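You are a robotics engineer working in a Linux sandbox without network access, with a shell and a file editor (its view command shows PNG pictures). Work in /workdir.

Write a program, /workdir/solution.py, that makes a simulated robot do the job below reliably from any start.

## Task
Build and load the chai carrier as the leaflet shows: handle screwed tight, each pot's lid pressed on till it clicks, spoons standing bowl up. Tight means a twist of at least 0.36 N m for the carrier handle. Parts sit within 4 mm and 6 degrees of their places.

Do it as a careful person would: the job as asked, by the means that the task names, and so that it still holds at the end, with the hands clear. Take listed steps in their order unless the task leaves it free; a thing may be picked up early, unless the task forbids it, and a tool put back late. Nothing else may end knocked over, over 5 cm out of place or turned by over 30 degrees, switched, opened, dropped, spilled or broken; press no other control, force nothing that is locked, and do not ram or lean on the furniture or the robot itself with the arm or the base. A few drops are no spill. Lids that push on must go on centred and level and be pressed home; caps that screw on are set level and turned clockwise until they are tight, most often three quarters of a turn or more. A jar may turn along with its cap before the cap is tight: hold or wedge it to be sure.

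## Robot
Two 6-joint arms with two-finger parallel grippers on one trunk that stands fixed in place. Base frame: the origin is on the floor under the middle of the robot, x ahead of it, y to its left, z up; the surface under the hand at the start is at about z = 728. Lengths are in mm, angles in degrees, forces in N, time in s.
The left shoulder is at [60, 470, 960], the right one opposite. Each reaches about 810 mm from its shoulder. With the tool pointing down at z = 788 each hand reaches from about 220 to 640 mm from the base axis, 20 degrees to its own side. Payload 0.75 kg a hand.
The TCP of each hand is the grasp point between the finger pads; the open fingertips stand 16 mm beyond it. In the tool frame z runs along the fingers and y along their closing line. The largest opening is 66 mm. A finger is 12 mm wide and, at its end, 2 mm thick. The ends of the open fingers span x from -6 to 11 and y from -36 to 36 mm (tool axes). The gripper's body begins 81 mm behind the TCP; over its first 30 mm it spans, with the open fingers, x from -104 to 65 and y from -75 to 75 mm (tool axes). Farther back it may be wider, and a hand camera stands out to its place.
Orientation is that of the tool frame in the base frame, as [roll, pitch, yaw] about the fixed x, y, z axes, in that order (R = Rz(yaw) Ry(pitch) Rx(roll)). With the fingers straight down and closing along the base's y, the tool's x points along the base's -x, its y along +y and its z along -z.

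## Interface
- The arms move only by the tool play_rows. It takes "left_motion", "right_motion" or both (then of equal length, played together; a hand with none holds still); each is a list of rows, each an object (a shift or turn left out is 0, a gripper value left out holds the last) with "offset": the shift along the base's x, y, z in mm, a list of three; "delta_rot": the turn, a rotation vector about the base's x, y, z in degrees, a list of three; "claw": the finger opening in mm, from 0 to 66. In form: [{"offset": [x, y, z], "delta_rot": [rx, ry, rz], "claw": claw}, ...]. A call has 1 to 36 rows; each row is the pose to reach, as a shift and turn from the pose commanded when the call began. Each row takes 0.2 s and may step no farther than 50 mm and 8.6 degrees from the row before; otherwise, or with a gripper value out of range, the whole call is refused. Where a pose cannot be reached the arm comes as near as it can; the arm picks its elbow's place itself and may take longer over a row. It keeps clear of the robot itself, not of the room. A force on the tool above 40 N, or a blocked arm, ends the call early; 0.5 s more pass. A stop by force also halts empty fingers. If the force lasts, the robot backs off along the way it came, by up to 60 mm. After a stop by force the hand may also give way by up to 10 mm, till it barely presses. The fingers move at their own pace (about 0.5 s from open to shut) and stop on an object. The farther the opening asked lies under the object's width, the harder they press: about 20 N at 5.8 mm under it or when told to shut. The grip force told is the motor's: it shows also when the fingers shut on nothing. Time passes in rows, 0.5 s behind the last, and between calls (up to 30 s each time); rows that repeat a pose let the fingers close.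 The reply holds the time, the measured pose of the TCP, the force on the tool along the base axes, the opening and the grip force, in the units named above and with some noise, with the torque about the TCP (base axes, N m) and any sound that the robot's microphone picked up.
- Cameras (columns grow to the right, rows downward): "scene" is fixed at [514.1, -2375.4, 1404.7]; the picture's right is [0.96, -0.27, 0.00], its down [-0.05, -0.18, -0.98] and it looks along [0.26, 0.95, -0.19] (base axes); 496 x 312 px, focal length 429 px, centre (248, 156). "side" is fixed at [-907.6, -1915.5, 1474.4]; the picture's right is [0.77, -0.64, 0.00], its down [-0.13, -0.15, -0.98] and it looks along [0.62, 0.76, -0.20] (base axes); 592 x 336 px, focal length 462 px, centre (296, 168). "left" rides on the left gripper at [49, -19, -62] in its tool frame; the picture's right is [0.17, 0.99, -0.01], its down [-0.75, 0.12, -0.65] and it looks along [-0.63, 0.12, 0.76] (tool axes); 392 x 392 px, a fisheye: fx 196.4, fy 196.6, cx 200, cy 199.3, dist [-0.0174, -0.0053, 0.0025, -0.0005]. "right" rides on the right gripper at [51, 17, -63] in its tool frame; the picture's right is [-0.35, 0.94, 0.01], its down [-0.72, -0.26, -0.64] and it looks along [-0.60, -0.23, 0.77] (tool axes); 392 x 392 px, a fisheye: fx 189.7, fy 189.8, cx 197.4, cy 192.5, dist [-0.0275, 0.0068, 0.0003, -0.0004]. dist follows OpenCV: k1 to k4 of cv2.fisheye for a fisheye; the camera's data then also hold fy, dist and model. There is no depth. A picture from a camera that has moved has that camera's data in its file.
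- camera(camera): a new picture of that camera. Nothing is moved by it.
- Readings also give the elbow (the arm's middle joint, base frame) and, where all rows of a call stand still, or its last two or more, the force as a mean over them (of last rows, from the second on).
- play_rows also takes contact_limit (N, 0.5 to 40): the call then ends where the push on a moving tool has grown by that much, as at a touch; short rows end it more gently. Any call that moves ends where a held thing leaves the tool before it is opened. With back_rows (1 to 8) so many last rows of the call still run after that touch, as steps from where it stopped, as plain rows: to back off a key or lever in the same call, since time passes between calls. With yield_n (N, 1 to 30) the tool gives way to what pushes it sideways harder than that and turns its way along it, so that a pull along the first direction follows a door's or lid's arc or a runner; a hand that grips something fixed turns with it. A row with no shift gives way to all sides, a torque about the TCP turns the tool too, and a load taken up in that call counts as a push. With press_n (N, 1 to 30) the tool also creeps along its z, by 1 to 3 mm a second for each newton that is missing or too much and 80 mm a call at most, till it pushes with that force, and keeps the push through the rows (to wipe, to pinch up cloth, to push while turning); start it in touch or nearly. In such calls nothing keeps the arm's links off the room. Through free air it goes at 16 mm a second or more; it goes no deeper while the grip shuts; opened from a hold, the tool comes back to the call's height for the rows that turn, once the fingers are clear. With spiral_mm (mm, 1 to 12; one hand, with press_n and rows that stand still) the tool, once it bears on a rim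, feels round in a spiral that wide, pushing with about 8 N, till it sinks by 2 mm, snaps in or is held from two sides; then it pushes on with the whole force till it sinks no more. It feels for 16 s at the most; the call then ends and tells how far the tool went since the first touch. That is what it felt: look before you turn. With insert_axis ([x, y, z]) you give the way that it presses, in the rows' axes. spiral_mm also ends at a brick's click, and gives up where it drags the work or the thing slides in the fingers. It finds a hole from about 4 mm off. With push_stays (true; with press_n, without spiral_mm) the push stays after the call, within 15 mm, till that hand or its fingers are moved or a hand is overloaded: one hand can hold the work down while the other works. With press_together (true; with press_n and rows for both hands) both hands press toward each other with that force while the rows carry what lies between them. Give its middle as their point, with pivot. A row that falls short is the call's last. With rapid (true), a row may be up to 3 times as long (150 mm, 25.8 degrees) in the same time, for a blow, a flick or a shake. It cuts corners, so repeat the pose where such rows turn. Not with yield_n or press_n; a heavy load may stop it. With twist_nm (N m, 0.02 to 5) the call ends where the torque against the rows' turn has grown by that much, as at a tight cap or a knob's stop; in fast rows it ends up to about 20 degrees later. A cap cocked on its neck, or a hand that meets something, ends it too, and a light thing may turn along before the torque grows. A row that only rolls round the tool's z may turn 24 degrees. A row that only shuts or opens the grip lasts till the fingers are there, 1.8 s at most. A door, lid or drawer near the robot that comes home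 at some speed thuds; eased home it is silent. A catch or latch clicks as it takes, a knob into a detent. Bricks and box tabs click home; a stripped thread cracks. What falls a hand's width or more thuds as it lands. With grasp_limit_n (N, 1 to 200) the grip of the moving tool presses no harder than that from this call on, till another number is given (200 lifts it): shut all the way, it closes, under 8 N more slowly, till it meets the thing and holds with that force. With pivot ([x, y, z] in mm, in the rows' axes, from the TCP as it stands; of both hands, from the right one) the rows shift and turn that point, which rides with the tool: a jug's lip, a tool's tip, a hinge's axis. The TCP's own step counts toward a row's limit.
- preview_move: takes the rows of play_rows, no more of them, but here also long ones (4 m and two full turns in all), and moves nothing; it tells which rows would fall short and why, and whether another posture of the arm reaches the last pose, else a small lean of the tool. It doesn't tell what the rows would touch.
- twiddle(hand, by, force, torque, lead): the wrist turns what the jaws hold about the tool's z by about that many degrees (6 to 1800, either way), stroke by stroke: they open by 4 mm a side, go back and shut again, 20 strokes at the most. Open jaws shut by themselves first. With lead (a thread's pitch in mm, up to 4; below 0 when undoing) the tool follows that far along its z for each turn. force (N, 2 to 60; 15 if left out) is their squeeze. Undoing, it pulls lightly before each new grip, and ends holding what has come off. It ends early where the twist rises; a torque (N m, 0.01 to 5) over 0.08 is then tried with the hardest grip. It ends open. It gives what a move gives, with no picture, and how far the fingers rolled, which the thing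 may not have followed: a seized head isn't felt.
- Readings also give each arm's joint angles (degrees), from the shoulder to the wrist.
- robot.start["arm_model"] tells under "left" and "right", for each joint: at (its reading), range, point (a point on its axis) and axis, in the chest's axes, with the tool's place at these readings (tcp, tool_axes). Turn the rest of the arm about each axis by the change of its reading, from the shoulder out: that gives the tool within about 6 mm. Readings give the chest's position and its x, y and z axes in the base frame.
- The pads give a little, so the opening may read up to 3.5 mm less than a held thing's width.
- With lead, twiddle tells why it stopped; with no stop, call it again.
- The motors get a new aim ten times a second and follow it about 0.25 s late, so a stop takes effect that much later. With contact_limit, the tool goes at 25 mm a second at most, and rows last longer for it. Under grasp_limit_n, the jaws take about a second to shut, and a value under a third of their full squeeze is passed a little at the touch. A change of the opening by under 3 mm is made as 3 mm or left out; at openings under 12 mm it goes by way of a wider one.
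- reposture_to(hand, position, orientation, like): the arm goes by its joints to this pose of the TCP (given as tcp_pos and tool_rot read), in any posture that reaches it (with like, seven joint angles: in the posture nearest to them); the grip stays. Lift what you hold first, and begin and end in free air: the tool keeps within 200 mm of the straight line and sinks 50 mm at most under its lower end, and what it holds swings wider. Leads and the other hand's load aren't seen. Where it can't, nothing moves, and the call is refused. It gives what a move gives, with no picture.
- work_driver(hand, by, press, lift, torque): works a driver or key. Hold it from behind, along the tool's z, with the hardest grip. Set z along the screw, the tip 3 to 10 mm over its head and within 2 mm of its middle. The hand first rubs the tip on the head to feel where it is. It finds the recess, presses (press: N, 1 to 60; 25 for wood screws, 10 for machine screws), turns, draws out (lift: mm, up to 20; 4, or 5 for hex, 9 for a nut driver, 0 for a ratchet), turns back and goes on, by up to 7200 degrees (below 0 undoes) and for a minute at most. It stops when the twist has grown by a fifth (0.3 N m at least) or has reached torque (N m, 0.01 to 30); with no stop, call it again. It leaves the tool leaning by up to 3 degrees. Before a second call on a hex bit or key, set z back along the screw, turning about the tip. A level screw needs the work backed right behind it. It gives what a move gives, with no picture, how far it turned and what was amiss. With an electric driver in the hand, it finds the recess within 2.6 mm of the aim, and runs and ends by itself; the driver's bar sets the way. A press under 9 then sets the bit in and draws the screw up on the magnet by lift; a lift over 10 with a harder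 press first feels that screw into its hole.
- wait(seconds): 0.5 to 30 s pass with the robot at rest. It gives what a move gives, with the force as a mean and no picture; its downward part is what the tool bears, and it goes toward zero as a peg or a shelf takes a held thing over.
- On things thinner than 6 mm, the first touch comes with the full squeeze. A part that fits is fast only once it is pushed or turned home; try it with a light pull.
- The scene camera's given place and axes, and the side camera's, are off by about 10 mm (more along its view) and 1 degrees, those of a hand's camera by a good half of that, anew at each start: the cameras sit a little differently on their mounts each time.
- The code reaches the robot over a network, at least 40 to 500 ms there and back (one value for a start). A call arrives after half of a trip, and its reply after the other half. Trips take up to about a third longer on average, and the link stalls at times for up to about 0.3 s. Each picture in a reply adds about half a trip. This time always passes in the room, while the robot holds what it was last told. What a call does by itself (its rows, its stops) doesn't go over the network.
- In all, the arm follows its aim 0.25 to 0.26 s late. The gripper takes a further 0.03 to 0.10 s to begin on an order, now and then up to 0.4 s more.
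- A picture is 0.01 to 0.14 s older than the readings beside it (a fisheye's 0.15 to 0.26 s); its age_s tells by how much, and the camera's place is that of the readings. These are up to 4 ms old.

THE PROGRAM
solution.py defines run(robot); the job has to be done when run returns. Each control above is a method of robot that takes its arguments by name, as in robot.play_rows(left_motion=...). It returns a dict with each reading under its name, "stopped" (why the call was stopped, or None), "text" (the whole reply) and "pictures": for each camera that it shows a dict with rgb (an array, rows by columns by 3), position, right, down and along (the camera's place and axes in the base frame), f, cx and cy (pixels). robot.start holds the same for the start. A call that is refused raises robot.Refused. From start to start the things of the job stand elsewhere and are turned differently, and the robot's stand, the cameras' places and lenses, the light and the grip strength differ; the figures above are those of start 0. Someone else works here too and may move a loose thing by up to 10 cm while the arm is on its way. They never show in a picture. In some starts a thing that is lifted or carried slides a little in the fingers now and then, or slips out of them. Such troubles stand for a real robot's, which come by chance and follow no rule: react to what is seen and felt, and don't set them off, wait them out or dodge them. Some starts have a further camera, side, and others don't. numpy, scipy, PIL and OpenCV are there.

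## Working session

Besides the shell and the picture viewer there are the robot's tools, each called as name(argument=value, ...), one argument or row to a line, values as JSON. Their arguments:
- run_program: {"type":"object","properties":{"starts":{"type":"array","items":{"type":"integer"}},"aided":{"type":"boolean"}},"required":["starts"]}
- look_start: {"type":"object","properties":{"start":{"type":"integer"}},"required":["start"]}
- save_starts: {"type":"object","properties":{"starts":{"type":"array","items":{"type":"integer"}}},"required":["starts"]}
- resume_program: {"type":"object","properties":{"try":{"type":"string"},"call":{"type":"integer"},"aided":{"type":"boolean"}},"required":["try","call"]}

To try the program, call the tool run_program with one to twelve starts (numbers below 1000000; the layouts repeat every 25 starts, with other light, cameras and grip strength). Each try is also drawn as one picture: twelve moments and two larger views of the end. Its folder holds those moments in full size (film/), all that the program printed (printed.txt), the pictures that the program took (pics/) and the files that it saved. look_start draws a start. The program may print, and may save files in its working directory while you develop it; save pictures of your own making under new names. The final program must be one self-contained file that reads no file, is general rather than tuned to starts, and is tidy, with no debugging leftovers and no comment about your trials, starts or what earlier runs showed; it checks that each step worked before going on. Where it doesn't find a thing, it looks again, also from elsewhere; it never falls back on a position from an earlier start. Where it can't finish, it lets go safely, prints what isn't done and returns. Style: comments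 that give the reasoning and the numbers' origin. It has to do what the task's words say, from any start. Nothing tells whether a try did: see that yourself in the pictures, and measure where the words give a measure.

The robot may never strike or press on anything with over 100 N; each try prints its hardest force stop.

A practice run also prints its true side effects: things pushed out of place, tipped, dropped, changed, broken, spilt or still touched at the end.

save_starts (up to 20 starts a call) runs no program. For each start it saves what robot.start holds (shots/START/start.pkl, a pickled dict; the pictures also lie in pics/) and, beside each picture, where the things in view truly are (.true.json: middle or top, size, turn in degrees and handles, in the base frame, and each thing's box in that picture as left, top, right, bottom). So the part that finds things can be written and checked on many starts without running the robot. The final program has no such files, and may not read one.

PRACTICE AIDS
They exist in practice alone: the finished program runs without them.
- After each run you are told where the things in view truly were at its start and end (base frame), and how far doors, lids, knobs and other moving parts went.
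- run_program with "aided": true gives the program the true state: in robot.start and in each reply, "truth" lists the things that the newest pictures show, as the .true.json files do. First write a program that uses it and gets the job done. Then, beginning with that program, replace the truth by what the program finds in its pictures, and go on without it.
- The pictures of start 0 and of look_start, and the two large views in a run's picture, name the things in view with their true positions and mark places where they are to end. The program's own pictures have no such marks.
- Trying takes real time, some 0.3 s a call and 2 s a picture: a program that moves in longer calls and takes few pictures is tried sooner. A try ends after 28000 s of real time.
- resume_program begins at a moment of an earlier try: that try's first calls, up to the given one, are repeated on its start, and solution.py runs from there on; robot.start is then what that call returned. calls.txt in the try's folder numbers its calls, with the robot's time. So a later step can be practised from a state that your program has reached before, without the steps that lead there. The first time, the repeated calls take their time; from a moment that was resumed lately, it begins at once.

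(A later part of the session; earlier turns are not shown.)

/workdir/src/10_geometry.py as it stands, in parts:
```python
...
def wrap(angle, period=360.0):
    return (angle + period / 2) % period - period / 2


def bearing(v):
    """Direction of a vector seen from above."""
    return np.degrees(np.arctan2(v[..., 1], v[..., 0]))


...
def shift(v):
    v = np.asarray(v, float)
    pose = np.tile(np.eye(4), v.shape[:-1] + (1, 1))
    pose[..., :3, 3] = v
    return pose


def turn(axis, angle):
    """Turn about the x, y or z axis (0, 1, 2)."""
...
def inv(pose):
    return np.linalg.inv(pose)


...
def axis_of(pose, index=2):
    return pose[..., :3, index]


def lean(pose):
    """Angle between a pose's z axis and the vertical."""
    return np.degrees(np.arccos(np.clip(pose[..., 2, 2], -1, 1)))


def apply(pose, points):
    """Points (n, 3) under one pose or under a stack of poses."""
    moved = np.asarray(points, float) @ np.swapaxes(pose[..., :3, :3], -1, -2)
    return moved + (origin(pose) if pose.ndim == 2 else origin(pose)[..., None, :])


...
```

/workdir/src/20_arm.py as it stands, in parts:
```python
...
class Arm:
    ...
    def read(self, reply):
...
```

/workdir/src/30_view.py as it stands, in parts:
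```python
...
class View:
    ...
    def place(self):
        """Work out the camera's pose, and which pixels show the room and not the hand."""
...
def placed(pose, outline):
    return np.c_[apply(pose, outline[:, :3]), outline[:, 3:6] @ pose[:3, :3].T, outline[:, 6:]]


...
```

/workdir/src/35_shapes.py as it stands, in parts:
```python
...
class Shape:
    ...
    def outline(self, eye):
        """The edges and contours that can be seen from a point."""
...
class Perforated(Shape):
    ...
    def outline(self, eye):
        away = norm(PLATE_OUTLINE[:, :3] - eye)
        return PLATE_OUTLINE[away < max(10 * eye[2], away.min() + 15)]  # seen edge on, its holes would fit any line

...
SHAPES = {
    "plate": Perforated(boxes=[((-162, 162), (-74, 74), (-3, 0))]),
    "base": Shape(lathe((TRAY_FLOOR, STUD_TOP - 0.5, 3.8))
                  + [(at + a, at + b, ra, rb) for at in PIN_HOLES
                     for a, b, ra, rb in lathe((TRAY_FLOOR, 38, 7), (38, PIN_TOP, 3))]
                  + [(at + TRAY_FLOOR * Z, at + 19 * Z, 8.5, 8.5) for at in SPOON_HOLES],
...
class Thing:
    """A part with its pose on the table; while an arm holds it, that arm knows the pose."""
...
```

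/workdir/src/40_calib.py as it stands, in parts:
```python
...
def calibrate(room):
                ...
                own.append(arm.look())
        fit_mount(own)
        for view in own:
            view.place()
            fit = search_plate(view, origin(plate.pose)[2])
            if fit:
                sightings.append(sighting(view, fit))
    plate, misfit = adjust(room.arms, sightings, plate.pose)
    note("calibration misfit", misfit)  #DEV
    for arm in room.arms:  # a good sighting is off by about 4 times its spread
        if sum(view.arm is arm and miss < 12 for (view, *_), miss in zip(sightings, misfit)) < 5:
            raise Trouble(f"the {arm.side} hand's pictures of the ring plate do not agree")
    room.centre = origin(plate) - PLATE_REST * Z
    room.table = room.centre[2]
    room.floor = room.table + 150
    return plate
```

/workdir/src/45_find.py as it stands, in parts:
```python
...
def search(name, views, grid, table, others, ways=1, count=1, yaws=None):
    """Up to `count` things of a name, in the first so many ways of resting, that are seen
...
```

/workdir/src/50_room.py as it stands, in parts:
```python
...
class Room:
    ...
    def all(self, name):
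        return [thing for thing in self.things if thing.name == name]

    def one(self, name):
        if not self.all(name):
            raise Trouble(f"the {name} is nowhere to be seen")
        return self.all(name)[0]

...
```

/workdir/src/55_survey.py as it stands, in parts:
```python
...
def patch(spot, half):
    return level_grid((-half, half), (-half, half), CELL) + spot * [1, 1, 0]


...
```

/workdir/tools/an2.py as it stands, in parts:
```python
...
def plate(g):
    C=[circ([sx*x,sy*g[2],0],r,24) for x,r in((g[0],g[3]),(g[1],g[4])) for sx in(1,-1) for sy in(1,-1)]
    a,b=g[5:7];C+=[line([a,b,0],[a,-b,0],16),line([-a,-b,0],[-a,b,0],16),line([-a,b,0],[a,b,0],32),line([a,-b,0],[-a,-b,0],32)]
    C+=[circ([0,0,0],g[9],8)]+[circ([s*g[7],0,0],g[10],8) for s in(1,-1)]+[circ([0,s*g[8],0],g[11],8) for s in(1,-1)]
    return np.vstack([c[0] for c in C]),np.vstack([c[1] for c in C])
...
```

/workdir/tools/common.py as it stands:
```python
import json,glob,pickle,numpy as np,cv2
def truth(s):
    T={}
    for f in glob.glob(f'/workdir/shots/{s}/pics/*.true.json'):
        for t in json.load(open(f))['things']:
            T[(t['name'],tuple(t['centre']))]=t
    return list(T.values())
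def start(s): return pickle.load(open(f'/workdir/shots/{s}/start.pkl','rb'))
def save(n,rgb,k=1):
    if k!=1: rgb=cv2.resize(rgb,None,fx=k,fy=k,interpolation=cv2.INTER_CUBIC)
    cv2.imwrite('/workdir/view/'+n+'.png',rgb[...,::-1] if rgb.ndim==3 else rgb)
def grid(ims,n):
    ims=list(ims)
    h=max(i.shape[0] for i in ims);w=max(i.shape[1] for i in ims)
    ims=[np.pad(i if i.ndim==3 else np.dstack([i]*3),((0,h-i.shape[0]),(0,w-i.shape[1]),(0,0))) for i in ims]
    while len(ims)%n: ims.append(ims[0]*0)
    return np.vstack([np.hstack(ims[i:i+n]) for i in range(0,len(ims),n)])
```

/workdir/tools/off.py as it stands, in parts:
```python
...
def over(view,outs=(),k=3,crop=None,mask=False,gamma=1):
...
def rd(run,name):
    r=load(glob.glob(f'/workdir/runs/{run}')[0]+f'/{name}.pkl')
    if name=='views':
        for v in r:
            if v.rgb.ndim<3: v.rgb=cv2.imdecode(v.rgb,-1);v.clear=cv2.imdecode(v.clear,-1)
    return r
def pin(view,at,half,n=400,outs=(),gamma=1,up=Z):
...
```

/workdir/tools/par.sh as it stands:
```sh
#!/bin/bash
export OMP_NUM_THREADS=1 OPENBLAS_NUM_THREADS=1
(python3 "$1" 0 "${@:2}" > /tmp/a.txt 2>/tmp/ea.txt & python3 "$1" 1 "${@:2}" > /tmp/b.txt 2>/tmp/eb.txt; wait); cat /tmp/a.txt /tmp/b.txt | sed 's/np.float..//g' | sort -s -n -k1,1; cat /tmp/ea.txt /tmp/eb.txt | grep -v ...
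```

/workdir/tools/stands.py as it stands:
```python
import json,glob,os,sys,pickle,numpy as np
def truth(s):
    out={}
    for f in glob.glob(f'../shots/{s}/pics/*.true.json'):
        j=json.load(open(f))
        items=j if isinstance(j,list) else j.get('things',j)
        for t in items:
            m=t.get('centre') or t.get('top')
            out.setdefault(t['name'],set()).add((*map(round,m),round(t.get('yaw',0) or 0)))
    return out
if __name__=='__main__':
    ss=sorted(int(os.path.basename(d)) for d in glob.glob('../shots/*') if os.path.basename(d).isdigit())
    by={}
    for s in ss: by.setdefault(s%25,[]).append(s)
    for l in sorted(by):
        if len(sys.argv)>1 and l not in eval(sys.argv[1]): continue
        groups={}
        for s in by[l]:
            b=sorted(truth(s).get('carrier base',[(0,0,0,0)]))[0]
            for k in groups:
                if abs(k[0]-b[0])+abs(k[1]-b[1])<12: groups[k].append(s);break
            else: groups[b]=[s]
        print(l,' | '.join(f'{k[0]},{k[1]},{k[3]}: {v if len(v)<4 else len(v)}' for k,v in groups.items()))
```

```bash
cd /workdir && cat tools/off.py | head -70; cat src/dev.py; ls exp; cat build.sh
```

```text
import glob,sys,types,time
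from common import *
np.set_printoptions(precision=2,suppress=True,linewidth=220)
for f in sorted(glob.glob('/workdir/src/[0-9]*.py')): exec(compile(open(f).read(),f,'exec'))
class FakeRobot:
    def __init__(s,d): s.start=d
def over(view,outs=(),k=3,crop=None,mask=False,gamma=1):
    im=np.uint8((np.asarray(view.rgb)/255.)**gamma*255)
    if mask is not False:
        m=view.clear if mask is True else mask
        im=im.copy();im[(cv2.dilate(m,np.ones((3,3)))-m)>0]=(0,0,255)
    im=cv2.resize(im,None,fx=k,fy=k,interpolation=cv2.INTER_CUBIC)
    for o,col in zip(outs,[(0,255,0),(255,0,255),(0,255,255),(255,255,0)]*20):
        for u in view.project(np.asarray(o)[:,:3]): cv2.circle(im,tuple(np.int32(((u+.5)*k-.5)*8)),8,col,-1,cv2.LINE_AA,3)
    if crop is not None:
        c=np.int32(view.project(np.asarray(crop[0],float))*k);h=int(crop[1]*k);im=np.pad(im,((h,h),(h,h),(0,0)));c=np.clip(c,0,392*k).astype(int);im=im[c[1]:c[1]+2*h,c[0]:c[0]+2*h]
    return im[::-1,::-1]
exec(compile(open('/workdir/src/dev.py').read(),'/workdir/src/dev.py','exec'))
np.set_printoptions(precision=2,suppress=True,linewidth=220)
def rd(run,name):
    r=load(glob.glob(f'/workdir/runs/{run}')[0]+f'/{name}.pkl')
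    if name=='views':
        for v in r:
            if v.rgb.ndim<3: v.rgb=cv2.imdecode(v.rgb,-1);v.clear=cv2.imdecode(v.clear,-1)
    return r
def pin(view,at,half,n=400,outs=(),gamma=1,up=Z):
    "virtual pinhole picture looking at a point, +-half mm wide there"
    at=np.asarray(at,float);d=unit(at-view.eye);r=unit(np.cross(d,up));dn=np.cross(d,r)
    u,v=np.meshgrid(*[np.linspace(-half,half,n)]*2)
    px=view.project(at+u[...,None]*r+v[...,None]*dn)
    im=cv2.remap(view.rgb,np.float32(px),None,cv2.INTER_CUBIC);im=np.uint8((im/255.)**gamma*255)
    for o,col in zip(outs,[(0,255,0),(255,0,255),(0,255,255),(255,255,0)]*20):
        P=np.asarray(o)[:,:3]-view.eye;P=P/(P@d)[:,None]*norm(at-view.eye)
        for a,b in zip(P@r,P@dn): cv2.circle(im,(int((a/half+1)/2*(n-1)*8),int((b/half+1)/2*(n-1)*8)),8,col,-1,cv2.LINE_AA,3)
    return im
def wire(piece,n=8):
    h=ConvexHull(piece);E=set()
    for s,nb,eq in zip(h.simplices,h.neighbors,h.equations):
        for k in range(3):
            if eq[:3]@h.equations[nb[k]][:3]<.999: E.add(tuple(sorted(np.delete(s,k))))
    return np.vstack([np.linspace(piece[a],piece[b],n) for a,b in E])
def surveys(pat='0[01][923]_start*'):
    return sorted([d.split('/')[-2] for d in glob.glob(f'/workdir/runs/{pat}/ck_sur.pkl')],key=lambda d:int(d.split('start')[1]))
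def sur(d):
    V=rd(d,'views');_,(room,plate,G)=rd(d,'ck_sur');DEV['truth']=V[-1].truth;return V,room,plate,G
# ---------------- development only ----------------
import pickle, time, traceback, sys, io
np.set_printoptions(precision=1, suppress=True, linewidth=220)
DEV = {'views': [], 'calls': 0, 'log': [], 'truth': {}, 'clock': 0, 'rec': []}
def _fmt(a): return round(float(a), 2) if isinstance(a, (float, np.floating)) else a
def note(*a): print(f"[{DEV['calls']}/{len(DEV['views'])}]", *map(_fmt, a))
def record(tag, *a): DEV['rec'].append((tag, DEV['calls'], len(DEV['views']), a))
class Spy:
    def __init__(s, robot): s._r = robot; s.start = robot.start; s.Refused = robot.Refused
    def __getattr__(s, name):
        f = getattr(s._r, name)
        def call(**kw):
            r = f(**kw); DEV['calls'] += 1
            DEV.update({k: v for k, v in r.items() if k.endswith(('_tcp_pos', '_grip_force'))})
            if 'truth' in r:
                for t in r['truth']:
                    old = [o for o in DEV['truth'] if o['name'] == t['name'] and all(norm(np.subtract(o['centre'], n['centre'])) > 9 for n in r['truth'] if n['name'] == t['name'])]
                    d = [round(norm(np.subtract(DEV[a + '_tcp_pos'], t['centre']))) for a in ('left', 'right')]
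                    held = any(DEV[a + '_grip_force'] > 5 and k < (130 + 120 * ('slide_carrier' in [f.name for f in traceback.extract_stack()])) for a, k in zip(('left', 'right'), d))
                    if old and not held and not ('spoon' in t['name'] and t['tilt'] < 8 and min(d) < 50) and 'slide_carrier' not in [f.name for f in traceback.extract_stack()] and not DEV.get('quiet') and all(norm(np.subtract(o['centre'], t['centre'])) > 9 for o in DEV['truth'] if o['name'] == t['name']):
                        note('!!MOVED', t['name'], old[0]['centre'], t['centre'], t['tilt'], 'hands', d)
                DEV['truth'] = r['truth']
            DEV['clock'] = r.get('clock', DEV['clock'])
            DEV['log'].append((DEV['calls'], name, kw, {k: v for k, v in r.items() if k not in ('pictures',)}))
            extra = {k: v for k, v in r.items() if not k.startswith(('left_', 'right_', 'chest', 'head', 'left joints', 'right joints')) and k not in ('text', 'truth', 'pictures', 'clock', 'taken', 'stops so far') and v}
            if extra: note('   robot says', extra)
            return r
        return call
_look = Arm.look
def _devlook(self):
    v = _look(self); v.index = len(DEV['views']); v.truth = DEV['truth']; v.call = DEV['calls']; c = copy.copy(v); c.rgb = cv2.imencode('.png', v.rgb)[1]; c.clear = cv2.imencode('.png', v.clear)[1]; DEV['views'].append(c); return v
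Arm.look = _devlook
_follow = Arm.follow
def _devfollow(self, path, **o):
    q0 = self.q.copy(); r = _follow(self, path, **o)
    record('follow', self.side, q0, np.array(path), self.q.copy(), self.aim(), self.sense.copy(), self.command_known, r, getattr(self.held, 'name', None)); return r
Arm.follow = _devfollow
def feel(a): return np.r_[a.reply[a.side + '_wrist_force']], 100 * np.r_[a.reply[a.side + '_torque']], a.width, a.reply[a.side + '_grip_force']
View.__getstate__ = lambda s: {k: v for k, v in s.__dict__.items() if k != 'tone'}
class _P(pickle.Pickler):
    def persistent_id(s, o):
        if isinstance(o, Spy): return 'ROBOT'
        if isinstance(o, type) and globals().get(o.__name__) is o and o.__module__ == Arm.__module__: return o.__name__
def dump(name, obj):
    with open(name, 'wb') as f: _P(f).dump(obj)
def load(name, robot=None):
    class U(pickle.Unpickler):
        def persistent_load(s, pid): return robot if pid == 'ROBOT' else globals()[pid]
    return U(open(name, 'rb')).load()
RESUME = None
DEV['step'] = 0
def checkpoint(room):
    dump(f'ck_{DEV["step"]}.pkl', (DEV['calls'], room)); note('CHECKPOINT', DEV['step'], 'clock', DEV['clock']); DEV['step'] += 1
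    if DEV['step'] > DEV.get('last', 99): raise SystemExit
def resume(robot, room, steps):
    if not RESUME: return room, steps
    DEV['calls'], room = load(f'/workdir/runs/{RESUME[0]}/ck_{RESUME[1]}.pkl', robot); DEV['step'] = RESUME[1] + 1
    if isinstance(room, tuple): room = room[0]; room.homes = {'rest': room.rest_home, 'base': room.base_home}; room.wanted = dict(STOCK, rest=1); room.in_work = None
    for t in room.things: t.shape = SHAPES[t.kind]
    room.arms[1].partner, room.arms[0].partner = room.arms
    return room, steps[DEV['step']:]
def rel(name, spot=None):
    "true pose relative to the base"
    b = true('base')
    if not b: return None
    b = b[0]; B = shift([*b['centre'][:2], b['foot_top_z'][0]]) @ turn(2, wrap(b['yaw'] + 90, 180) - 90)
    r = [(apply(inv(B), t['centre'])[:2], t['foot_top_z'][0] - b['foot_top_z'][0], t['tilt']) for t in true(name) if t['name'].endswith(name)]
    return [x for x in r if spot is None or norm(x[0] - np.array(spot)[:2]) < 30]
def stock_errors(room):
    out = []
    for t in room.things:
        T = [x for x in DEV['truth'] if x['name'].endswith(t.kind) and (t.name == t.kind or t.name.split()[0] in x['name'])]
        e = min([norm((t.middle - x['centre'])[:2]) for x in T], default=0)
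        if e > 10: out.append((t.name, t.middle, round(e)))
    return out
def true(name): return [t for t in DEV['truth'] if name in t['name']]
def tsay(name): return [(t['centre'], t['yaw'], t['tilt']) for t in true(name)]
_run = run
def run(robot):
    t0 = time.time(); DEV['truth'] = robot.start.get('truth', {})
    if RESUME: Room.__init__ = lambda *a: None
    try: _run(Spy(robot))
    except SystemExit: pass
    except Exception: print(traceback.format_exc())
    finally:
        dump('views.pkl', DEV['views']); dump('log.pkl', DEV['log']); dump('rec.pkl', DEV['rec'])
        import resource; print('real', round(time.time() - t0), 'MB', resource.getrusage(0).ru_maxrss // 1000, 'cpu', round(time.process_time())); print(' ' * 3000)
e1.py
e10.py
e11.py
e2.py
e3.py
e4.py
e5.py
e6.py
e7.py
e8.py
e9.py
full.py
h.py
p2.py
plate.py
#!/bin/bash
# build.sh exp/file.py -> dev build ; build.sh -> final build
cd /workdir
if [ -n "$1" ]; then cat src/[0-9]*.py src/dev.py "$@" > solution.py; else cat src/[0-9]*.py | grep -v '#DEV' > solution.py; fi
python3 -c "exec(open('solution.py').read())"
```

```bash
cd /workdir/tools && cat > x.py <<'EOF'
exec(open('off.py').read())
run='052_start206'
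V=rd(run,'views');R=rd(run,'rec')
ims=[]
for tag,c,nv,a in R:
    if tag=='seen' and a[1]=='green pot' and nv>147:
        v=V[a[0]];t=[t for t in v.truth if 'green fennel' in t['name']][0]
        T=Thing('green pot',a[2])
        print(a[0],T.middle,bearing(axis_of(a[2])),lean(a[2]),t)
        ims.append(over(v,[placed(T.pose,T.shape.outline(apply(inv(T.pose),v.eye)))],k=2))
ims=[over(V[148],k=2),ims[0]]
save('a',grid(ims,2))
import stands
for l in range(25):
    s=[s for s in range(l+25,1000,25) if glob.glob(f'../shots/{s}')][0]
    print(l,(sorted(stands.truth(s)['ring plate'])[0][3]+180)%180-90,end=' | ')
EOF
python3 x.py
```

```text
151 [584.41  73.8  754.36] -136.71821692654052 90.42366100917869 {'name': 'green fennel pot', 'centre': [581.0, 67.0, 756.0], 'size': [50.0, 50.0, 70.0], 'yaw': 140.0, 'tilt': 90, 'foot_top_z': [724.0, 787.0]}
174 [582.92  70.32 753.21] -137.61240899385882 86.90799556307182 {'name': 'green fennel pot', 'centre': [581.0, 67.0, 756.0], 'size': [50.0, 50.0, 70.0], 'yaw': 140.0, 'tilt': 90, 'foot_top_z': [724.0, 787.0]}
197 [582.86  70.63 754.64] -136.64936648485485 87.65515676518608 {'name': 'green fennel pot', 'centre': [581.0, 67.0, 756.0], 'size': [50.0, 50.0, 70.0], 'yaw': 140.0, 'tilt': 90, 'foot_top_z': [724.0, 787.0]}
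0 2 | 1 2 | 2 12 | 3 -2 | 4 4 | 5 -2 | 6 2 | 7 -8 | 8 5 | 9 8 | 10 13 | 11 -5 | 12 9 | 13 3 | 14 20 | 15 9 | 16 4 | 17 2 | 18 6 | 19 -3 | 20 -4 | 21 -26 | 22 4 | 23 -1 | 24 2 | 
```

View /workdir/view/a.png

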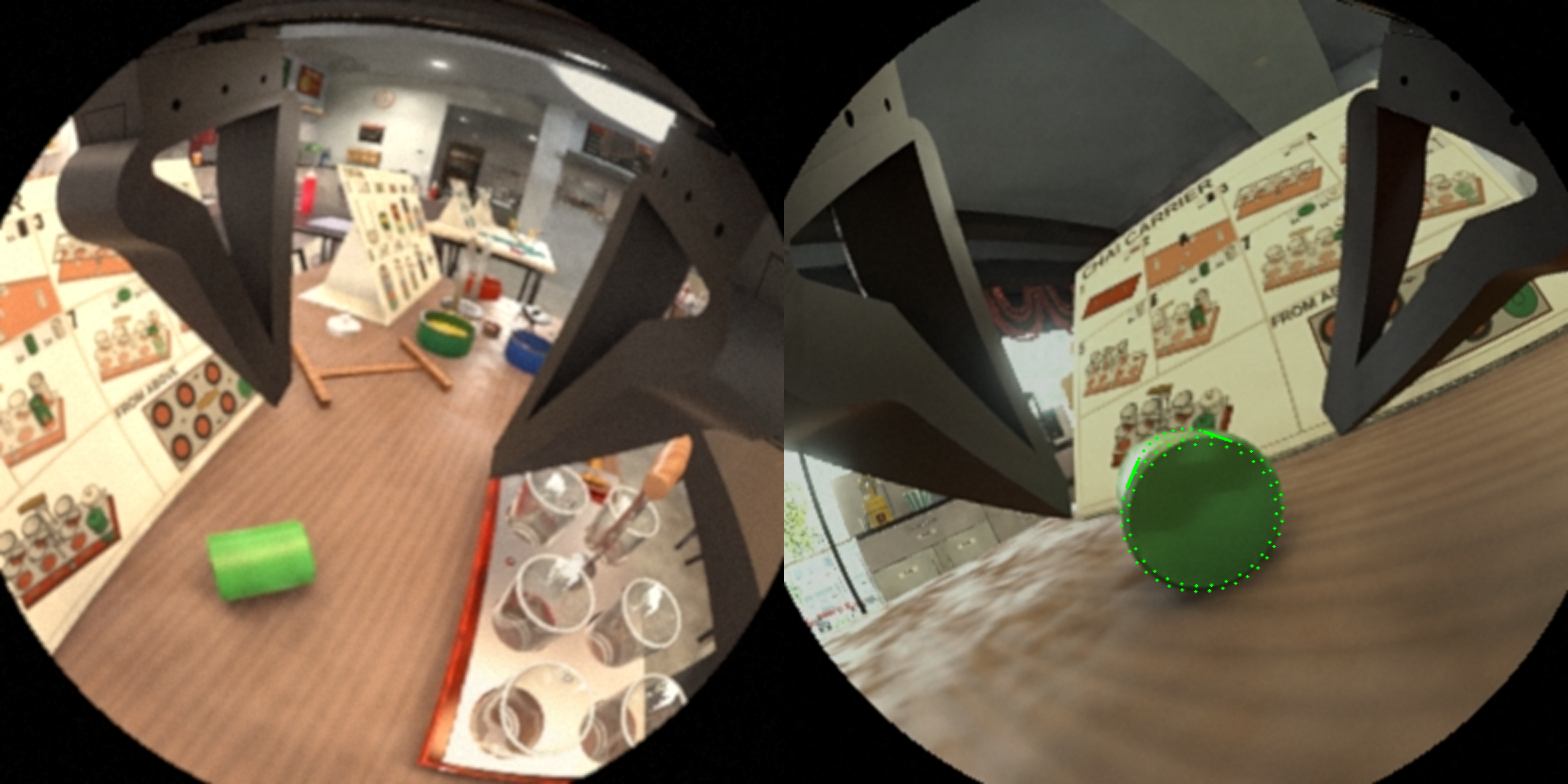

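```bash
cd /workdir && for d in runs/04[4-9]_* runs/05[0-2]_*; do s=$(grep -h "has slipped" $d/printed.txt | sed 's/.*: the //; s/ has slipped.*//' | tr '\n' ','); [ -n "$s" ] && echo "$d $s $(grep -c 'built and loaded' $d/printed.txt)"; done; ls -d runs/04[4-9]_* runs/05[0-2]_* | wc -l; grep -n "pot" src/35_shapes.py; sed -n '/^def turned/,/^def /p;/^class Shape/,/^class /p' src/35_shapes.py | head -80
```

```text
runs/047_start161 rest, 1
runs/048_start166 plate, 0
runs/052_start206 handle,green pot, 0
runs/052_start248 rest, 1
72
132:    "pot": Shape(lathe((1, 69.3, 24.3)), lines=[ring(69.3 * Z, 22.3, 30)]),
169:        """Whether it stands on that spot of the table."""
class Shape:
    """A solid of cones, boxes and ovals in its own axes, with z = 0 at its foot. It gives
    its outline for the cameras, convex pieces for when it is carried, and spheres for when
    it is in the way."""

    def __init__(self, cones=(), boxes=(), ovals=(), lines=(), spacing=4.0, see_through=False):
        self.cones, self.ovals, self.spacing, self.see_through = cones, ovals, spacing, see_through
        self.pieces, lines, balls = [], list(lines), []
        ends = [(*point, radius) for a, b, ra, rb in cones for point, radius in ((a, ra), (b, rb))]
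        for a, b, ra, rb in cones:
            rims = [(frame(point, b - a, Y), radius) for point, radius in ((a, ra), (b, rb))]
            self.pieces.append(np.vstack([placed(at, ring(0, r, 14))[:, :3] for at, r in rims]))
            for at, r in rims:
                balls += [spheres(placed(at, ring(0, k * r, int(k * r * 0.7) + 3))[:, :3], 0.3) for k in (1, 0.6)]
                if not see_through and ends.count((*origin(at), r)) == 1:  # not a smooth joint
                    lines.append(placed(at, ring(0, r, int(5 * r / spacing) + 6)))
            part = np.linspace(0, 1, int(norm(b - a) / 8) + 3)[1:-1]
            balls.append(spheres(a + np.outer(part, b - a), np.minimum(
                ra + part * (rb - ra), np.minimum(part, 1 - part) * norm(b - a))))
        for xs, ys, zs in boxes:
            corners = box(xs, ys, zs)
            self.pieces.append(corners)
            lines += [edge(a, b, int(norm(b - a) / spacing / 2) + 1)
                      for i, a in enumerate(corners) for b in corners[:i] if np.sum(a != b) == 1]
            balls.append(spheres(box(*[np.linspace(hi, lo, int((hi - lo) / spacing / 2.7) + 1)
                                       for lo, hi in (xs, ys, zs)]), 0.3))
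        for centre, radii in ovals:
            self.pieces.append(centre + radii * unit(box(*[(-1, 0, 1)] * 3)))
            balls.append(spheres(self.pieces[-1], 0.5))
        self.lines, self.spheres = np.vstack(lines), np.vstack(balls)
        self.faces = [faces_of(piece) for piece in self.pieces]
        self.corners = np.vstack(self.pieces)
        self.middle = (self.corners.min(0) + self.corners.max(0)) / 2
        self.size = norm(self.corners - self.middle).max()

    def outline(self, eye):
        """The edges and contours that can be seen from a point."""
        lines = [self.lines]
        for a, b, ra, rb in self.cones:
            at = frame(a, b - a, eye - a)
            away, _, height = apply(inv(at), eye)
            facing = (ra + (rb - ra) * height / norm(b - a)) / away
            if abs(facing) < 0.95:
                for out in heading(np.degrees(np.arccos(facing)) * np.array([1, -1])) @ at[:3, :3].T:
                    lines.append(edge(a + ra * out, b + rb * out, int(norm(b - a) / self.spacing) + 2))
        for centre, radii in self.ovals:
            circle = placed(frame(0 * Z, (eye - centre) / radii, X + Y + Z), ring(0, 1, 30))
            lines.append(np.c_[centre + circle[:, :3] * radii, unit(circle[:, 3:6] * radii), circle[:, 6]])
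        lines = np.vstack(lines)
        return lines[~self.hides(lines[:, :3] + 0.3 * unit(eye - lines[:, :3]), eye, -0.1)]

    def hides(self, points, eye, margin):
        return behind([] if self.see_through else self.faces, points, eye, margin)


# The ring plate and the base have x along their length; the plate has z = 0 on its top.
BIG_HOLES = box((-128, -50, 50, 128), (40, -40), [0])
PIN_HOLES = box((-89, 89), [0], [0])
SPOON_HOLES = box([0], (58, -58), [0])
HOLE_RADIUS = 25.7
PLATE_OUTLINE = np.vstack([ring(c, HOLE_RADIUS, 28) for c in BIG_HOLES]
                          + [ring(c, 3.9, 8) for c in (*PIN_HOLES, 0 * Z)]
                          + [ring(c, 3.4, 8) for c in SPOON_HOLES] + [rectangle(162.2, 74.2, 0)])
# Heights above the table: the plate's top on its wooden rest, and the parts of the carrier.
PLATE_REST, TRAY_FLOOR, PLATE_SEAT, PIN_TOP, STUD_TOP = 19.0, 4.0, 41.0, 48.0, 56.0
LEANING = turn(0, -20)  # a leaflet
BAR_HEIGHT = 131.2  # the axis of the handle's wooden bar above its socket's mouth


class Perforated(Shape):
```

```bash
cd /workdir/tools && cat > x.py <<'EOF'
exec(open('off.py').read())
run='052_start206'
V=rd(run,'views')
ims=[]
for i in (145,146,147,148,149,150,155,158,165,166,168,170):
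    v=V[i];t=[t for t in V[151 if i>146 else i].truth if 'green fennel' in t['name']][0]
    ims.append(pin(v,t['centre'],55,n=220))
save('a',grid(ims,6))
EOF
python3 x.py
```

```text
(no output)
```

View /workdir/view/a.png

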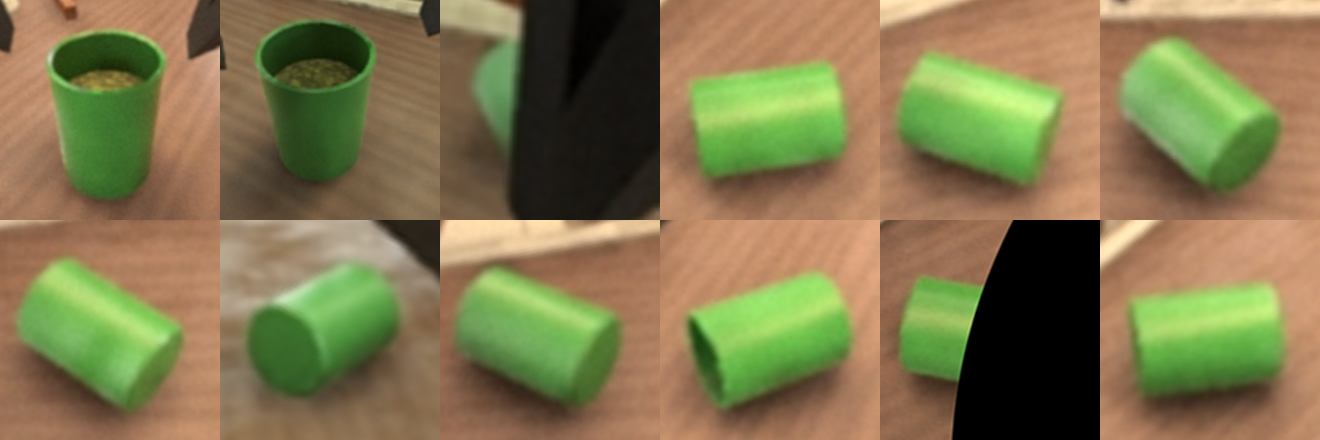

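```bash
cd /workdir && sed -n '1,75p;205,235p' src/30_view.py; sed -n '1,60p' src/20_arm.py
```

```text
# --------------------------------------------------------------------------------------
# Pictures, and fitting outlines to them.
# --------------------------------------------------------------------------------------
# Fits of the ring plate put the optical axis this far from the told picture centre.
CENTRE_SHIFT = np.array([0.5, 1.0])
# One finger with the jaws shut, in tool axes, as two convex pieces (triangulated from the
# hand cameras): the wedge that ends in the 12 mm tip, and the knuckle behind it.
FINGER_SEEN = [np.vstack([box((8.1, -3.7), (0, 2.6), [16]), box((19, -5), (3.5, 26), [-38])]),
               np.array([[x, y, z] for y in (3.5, 28) for x, z in
                         ((-5, -38), (19, -38), (24, -44), (24, -52), (17, -75), (-18, -75), (-6, -54))])]
# To the touch it is bulkier: its back runs straight from the tip to its slide on the rail.
FINGER_FELT = [np.vstack(FINGER_SEEN + [box((-31, 25), (3.5, 40), [-76])])]
STEP, RIDGE = 0, 1  # an outline shows as a change of colour, or as a thin bright line


def told_pose(picture):
    pose = shift(picture["position"])
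    pose[:3, :3] = Rotation.from_matrix(
        np.c_[picture["right"], picture["down"], picture["along"]]).as_matrix()
    return pose


def sample(image, pixels):
    """Image values at pixel positions (..., 2); zero outside the image."""
    flat = np.float32(pixels).reshape(-1, 2)
    padded = np.pad(flat, ((0, -len(flat) % 1024 or 1024), (0, 0))).reshape(-1, 1024, 2)
    values = cv2.remap(image, padded, None, cv2.INTER_LINEAR)
    return values.reshape(-1, *image.shape[2:])[:len(flat)].reshape(pixels.shape[:-1] + image.shape[2:])


def blur(image, sigma):
    return cv2.GaussianBlur(np.float32(image), (0, 0), sigma)


def finger_pieces(opening, finger=FINGER_FELT):
    return [(piece + opening / 2 * Y) * [1, side, 1] for side in (1, -1) for piece in finger]


def past_deck(eye, points):
    """Whether lines of sight pass the robot's own deck, whose edge shows at x = 172, z = 840."""
    way, edge_at = points - eye, np.array([172, 0, 840]) - eye
    return (edge_at[..., 0] < 0) | (way[..., 2] > edge_at[..., 2]) | (np.cross(way, edge_at)[..., 1] > 0)


class View:
    """A picture of a hand camera with the place that it was taken from."""

    def __init__(self, arm, picture):
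        self.arm, self.rgb, self.opening = arm, np.asarray(picture["rgb"]), arm.width
        self.focal = np.array([picture["f"], picture["fy"]])
        self.centre = np.array([picture["cx"], picture["cy"]]) + CENTRE_SHIFT
        self.bend = np.r_[np.asarray(picture["dist"])[::-1], 1.0]
        self.q = backward(arm.nominal, told_pose(picture) @ inv(arm.told_mount))[0]
        self.place()

    def place(self):
        """Work out the camera's pose, and which pixels show the room and not the hand."""
        self.tool = self.arm.true_pose(self.q)
        self.pose = self.tool @ self.arm.mount
        grid = np.stack(np.meshgrid(*map(np.arange, self.rgb.shape[1::-1])), -1)
        radius = norm(grid - self.centre)
        if self.arm.lens_radius is None:  # beyond the lens's circle the picture is black
            lit = blur(self.rgb.max(2), 1.5) > 30
            self.arm.lens_radius = np.percentile(radius[lit], 99.8) - 5
        ahead = self.rays(grid) @ axis_of(self.tool) > -0.08  # the gripper's body is behind
        self.clear = np.uint8((radius < self.arm.lens_radius) & ahead)
        for piece in finger_pieces(self.opening, FINGER_SEEN):
            self.clear &= 1 - self.cover(apply(self.tool, piece))

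    @property
    def eye(self):
        return origin(self.pose)

    def tone(self):
        self.doubt = np.sqrt(np.diag(np.linalg.inv(self.firmness + prior)))


NUDGES = np.array([twist(v) for v in np.vstack([np.zeros(6), 0.01 * np.eye(6)])])


def level_grid(x_range, y_range, cell):
    xs, ys = np.meshgrid(np.arange(*x_range, cell), np.arange(*y_range, cell), indexing="ij")
    return np.dstack([xs, ys, 0 * xs]).astype(float)


def edge_field(tone, clear, sigma=1.0, floor=0.03):
    """Edge direction at each pixel as (cos, sin) of twice its angle, scaled by a strength
    that saturates at 1, so that dark-on-light and light-on-dark count alike."""
    tone = blur(tone, sigma)
    d0, d1 = np.gradient(tone, axis=(0, 1))
    a, b, c = (d0 * d0).sum(2), (d1 * d1).sum(2), (d0 * d1).sum(2)
    clear = cv2.erode(np.uint8(clear), np.ones((3, 3)))
    return np.float32(np.dstack([a - b, 2 * c]) * (clear / (a + b + floor**2))[..., None])


def circle_score(field, radius):
    """How much of a circle of that radius (cells) about each cell lies on edges along it."""
    span = np.arange(-int(radius) - 3, int(radius) + 4)
    i, j = np.meshgrid(span, span, indexing="ij")
    band = np.exp(-0.5 * (np.hypot(i, j) - radius)**2)
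    angle = 2 * np.arctan2(j, i)
    return sum(cv2.filter2D(field[..., k], -1, np.float32(band * wave(angle) / band.sum()),
                            borderType=cv2.BORDER_CONSTANT) for k, wave in enumerate((np.cos, np.sin)))


# --------------------------------------------------------------------------------------
# The arms.
# --------------------------------------------------------------------------------------
# Link sizes, read off robot.start["arm_model"]: the upper arm is cranked by 60 in 300.
UPPER_ARM = np.array([60.0, 0.0, 300.0])
FOREARM, HAND = 300.0, 199.7
# The wrist reaches 606 from the shoulder; stopping short keeps the elbow clearly bent.
WRIST_REACH = 598.0
# The model's joint ranges, less a margin where the job can spare it. The wrist always stays
# bent one way, since it has to whirl round to pass through straight.
JOINT_LOW = np.array([-150.0, -60.0, 25.0, -168.0, 9.0, -168.0])
JOINT_HIGH = np.array([150.0, 70.0, 165.0, 168.0, 122.0, 168.0])
JOINT_STIFFNESS = np.array([95, 145, 230, 70, 110, 27])  # N m per radian, from pushes on the table
WIDE_OPEN = 66.0


class Trouble(Exception):
    """A step did not work out; the message says what was seen or felt."""


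def forward(shoulder, q):
    """Tool pose for joint angles (..., 6)."""
    q = np.moveaxis(np.asarray(q), -1, 0)
    return (shoulder @ turn(2, q[0]) @ turn(1, q[1]) @ shift(UPPER_ARM) @ turn(1, q[2])
            @ shift(FOREARM * Z) @ turn(2, q[3]) @ turn(1, q[4]) @ turn(2, q[5])
            @ shift(HAND * Z))


def backward(shoulder, pose):
    """Joint angles for tool poses, elbow up, and the wrist's distance from the shoulder."""
    pose = inv(shoulder) @ pose
    wrist = origin(pose) - HAND * axis_of(pose)
    far, upper = norm(wrist), norm(UPPER_ARM)
    crank = np.arctan2(UPPER_ARM[0], UPPER_ARM[2])
    bend = np.arccos(np.clip((far**2 - upper**2 - FOREARM**2) / (2 * upper * FOREARM), -1, 1))
    rise = np.arctan2(FOREARM * np.sin(bend), upper + FOREARM * np.cos(bend))
    q0 = bearing(wrist)
    q1 = np.degrees(np.arctan2(norm(wrist[..., :2]), wrist[..., 2]) - rise - crank)
    q2 = np.degrees(bend + crank)
    m = turn(1, -q1 - q2) @ turn(2, -q0) @ pose
    q5 = np.degrees(np.arctan2(m[..., 2, 1], -m[..., 2, 0]))
    return np.stack([q0, q1, q2, bearing(axis_of(m)), lean(m), q5], -1), far


def trails(q):
    """Reading minus command of each joint after it has moved down its scale (first row) or
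    up it (second row). Measured in free air; the shoulder's share grows as it leans out."""
    out = np.sin(np.radians(q[1]))
    sag = np.array([0, 0.92 + out, 0.42, 0, 0, 0])
    friction = np.array([0.15, 0.92 + 0.52 * out, 0.38, 0.2, 0.26, 0.15])
    return np.array([sag + friction, sag - friction])


class Arm:
    """One arm: turns true poses into rows, and readings into true poses."""

    def __init__(self, robot, side):
        self.robot, self.side, self.partner = robot, side, None
        self.sign = 1 if side == "left" else -1
        start = robot.start
```

```bash
cd /workdir/tools && cat > x.py <<'EOF'
exec(open('off.py').read())
seen=set()
runs=[]
for d in sorted(glob.glob('/workdir/runs/0[45]*/ck_0.pkl'),reverse=True):
    run=d.split('/')[-2];s=int(run.split('start')[1])
    if s%25 in seen and s!=177: continue
    seen.add(s%25);runs.append((s%25,run))
for l,run in sorted(runs)[int(sys.argv[1])::2]:
    V=rd(run,'views');_,room=rd(run,'ck_0')
    n=int([x for x in open(f'/workdir/runs/{run}/printed.txt') if 'calibration misfit' in x][-1].split('/')[1].split(']')[0])
    V=V[:n]
    for v in V: v.place()
    t=time.time();plate=room.one('plate');plate.shape=SHAPES['plate']
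    f=search('base',V,patch(room.centre,400),room.table,[plate],yaws=np.arange(-165,-15,1.2))
    b=room.one('base');A=shift(room.centre)@turn(2,bearing(axis_of(b.pose,0))+90)
    yaw=lambda t:round(wrap(bearing(axis_of(t.pose,0))+90,180))
    print(l,run[-3:],f'{time.time()-t:.1f}s',[(round(x.merit,1),yaw(x)) for x in f],'base',yaw(b),'plate',yaw(plate),'block',yaw(room.one('block')),'leaf',[yaw(x) for x in room.all('leaflet')],'bowls',*[np.int32(x.middle-room.centre)[:2] for x in room.all('bowl')],'block',np.int32(room.one('block').middle-room.centre)[:2],np.int32(apply(inv(A),room.one('block').middle))[:2],flush=True)
EOF
./par.sh x.py | sort -n
```

```text
0 200 4.5s [(1.6, -11)] base -11 plate 3 block -18 leaf [-9, 2] bowls [  80 -480] [ 242 -460] block [ -17 -256] [  30 -255]
1 201 4.6s [(1.7, 5)] base 6 plate 1 block 9 leaf [-8, 1] bowls [  76 -484] [ 192 -428] block [ -37 -269] [ -63 -264]
2 177 4.5s [(1.5, -1)] base 0 plate 12 block 7 leaf [15, 10] bowls [ 122 -460] [ 266 -444] block [  42 -271] [  44 -271]
2 202 4.2s [(1.6, -46)] base -46 plate -33 block -38 leaf [-29, -35] bowls [ 221 -360] [  77 -592] block [-162 -219] [  43 -269]
3 203 4.5s [(1.8, -5)] base -5 plate -2 block 18 leaf [-10, -2] bowls [  46 -474] [ 156 -416] block [ -73 -262] [ -51 -267]
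4 204 4.4s [(1.7, 6)] base 6 plate 4 block 17 leaf [4, 4] bowls [ 112 -474] [ 260 -486] block [ -18 -260] [ -47 -256]
5 205 4.3s [(1.7, -1)] base -1 plate -3 block 11 leaf [-4, -7] bowls [  10 -476] [ 132 -530] block [ -35 -270] [ -29 -271]
6 206 4.7s [(1.7, -1)] base 0 plate 3 block 8 leaf [10, 3] bowls [  94 -462] [ 242 -394] block [ -15 -256] [ -13 -256]
7 207 4.3s [(1.6, -9)] base -9 plate -8 block -22 leaf [-9, -9] bowls [   0 -469] [ 146 -546] block [ -68 -268] [ -27 -275]
8 208 4.5s [(1.8, 0)] base 0 plate 4 block 16 leaf [3, 7] bowls [ 112 -471] [ 286 -445] block [   6 -331] [   4 -331]
9 209 4.2s [(1.8, -3)] base -3 plate 8 block -2 leaf [-2, 1] bowls [  58 -522] [ 184 -534] block [ -57 -280] [ -40 -283]
10 210 4.4s [(1.8, 11)] base 11 plate 13 block 9 leaf [17, 11] bowls [ 173 -456] [ 319 -438] block [  45 -247] [  -2 -251]
11 211 4.4s [(1.9, -2)] base -2 plate -5 block -20 leaf [1, -8] bowls [   6 -478] [ 133 -484] block [ -33 -335] [ -19 -336]
12 187 4.3s [(1.6, 10)] base 11 plate 9 block 19 leaf [13, 7] bowls [ 138 -442] [ 264 -446] block [  -2 -275] [ -52 -270]
13 188 4.4s [(1.7, 2)] base 3 plate 3 block 1 leaf [-1, 2] bowls [ 219 -502] [  94 -496] block [ -20 -286] [ -32 -285]
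14 189 4.4s [(1.7, 27)] base 27 plate 20 block 11 leaf [21, 13] bowls [ 164 -474] [ 316 -424] block [  22 -268] [-101 -249]
15 190 4.5s [(1.7, 9)] base 9 plate 9 block 13 leaf [3, 4] bowls [ 114 -458] [ 256 -418] block [   2 -264] [ -36 -262]
16 191 4.3s [(1.8, 4)] base 4 plate 5 block 17 leaf [8, 5] bowls [ 144 -464] [ 288 -490] block [  23 -266] [   3 -267]
17 192 4.5s [(1.7, -3)] base -3 plate 2 block -1 leaf [10, 1] bowls [  72 -488] [ 202 -484] block [  -8 -264] [   5 -265]
18 193 4.4s [(1.7, 5)] base 5 plate 6 block 17 leaf [8, 9] bowls [ 138 -466] [ 326 -464] block [  28 -282] [   2 -283]
19 194 4.4s [(1.7, -5)] base -5 plate -3 block -10 leaf [-15, -9] bowls [ 134 -538] [ -12 -506] block [ -90 -303] [ -64 -309]
20 195 4.7s [(1.7, -2)] base -1 plate -4 block 1 leaf [11, 2] bowls [  82 -426] [ 248 -426] block [  16 -268] [  23 -268]
21 196 4.5s [(1.8, -10)] base -10 plate -26 block -7 leaf [-4, -5] bowls [  32 -464] [ 178 -520] block [ -86 -255] [ -42 -266]
22 197 4.4s [(1.8, 1)] base 1 plate 4 block -6 leaf [1, -3] bowls [   6 -508] [ 136 -474] block [-110 -305] [-114 -304]
23 248 4.3s [(1.8, 3)] base 3 plate -2 block 6 leaf [1, -1] bowls [  68 -522] [ 236 -480] block [ -31 -271] [ -44 -269]
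24 199 4.5s [(1.8, -2)] base -2 plate 2 block 12 leaf [-8, 1] bowls [ 108 -436] [ 248 -464] block [ -21 -264] [ -13 -264]
```

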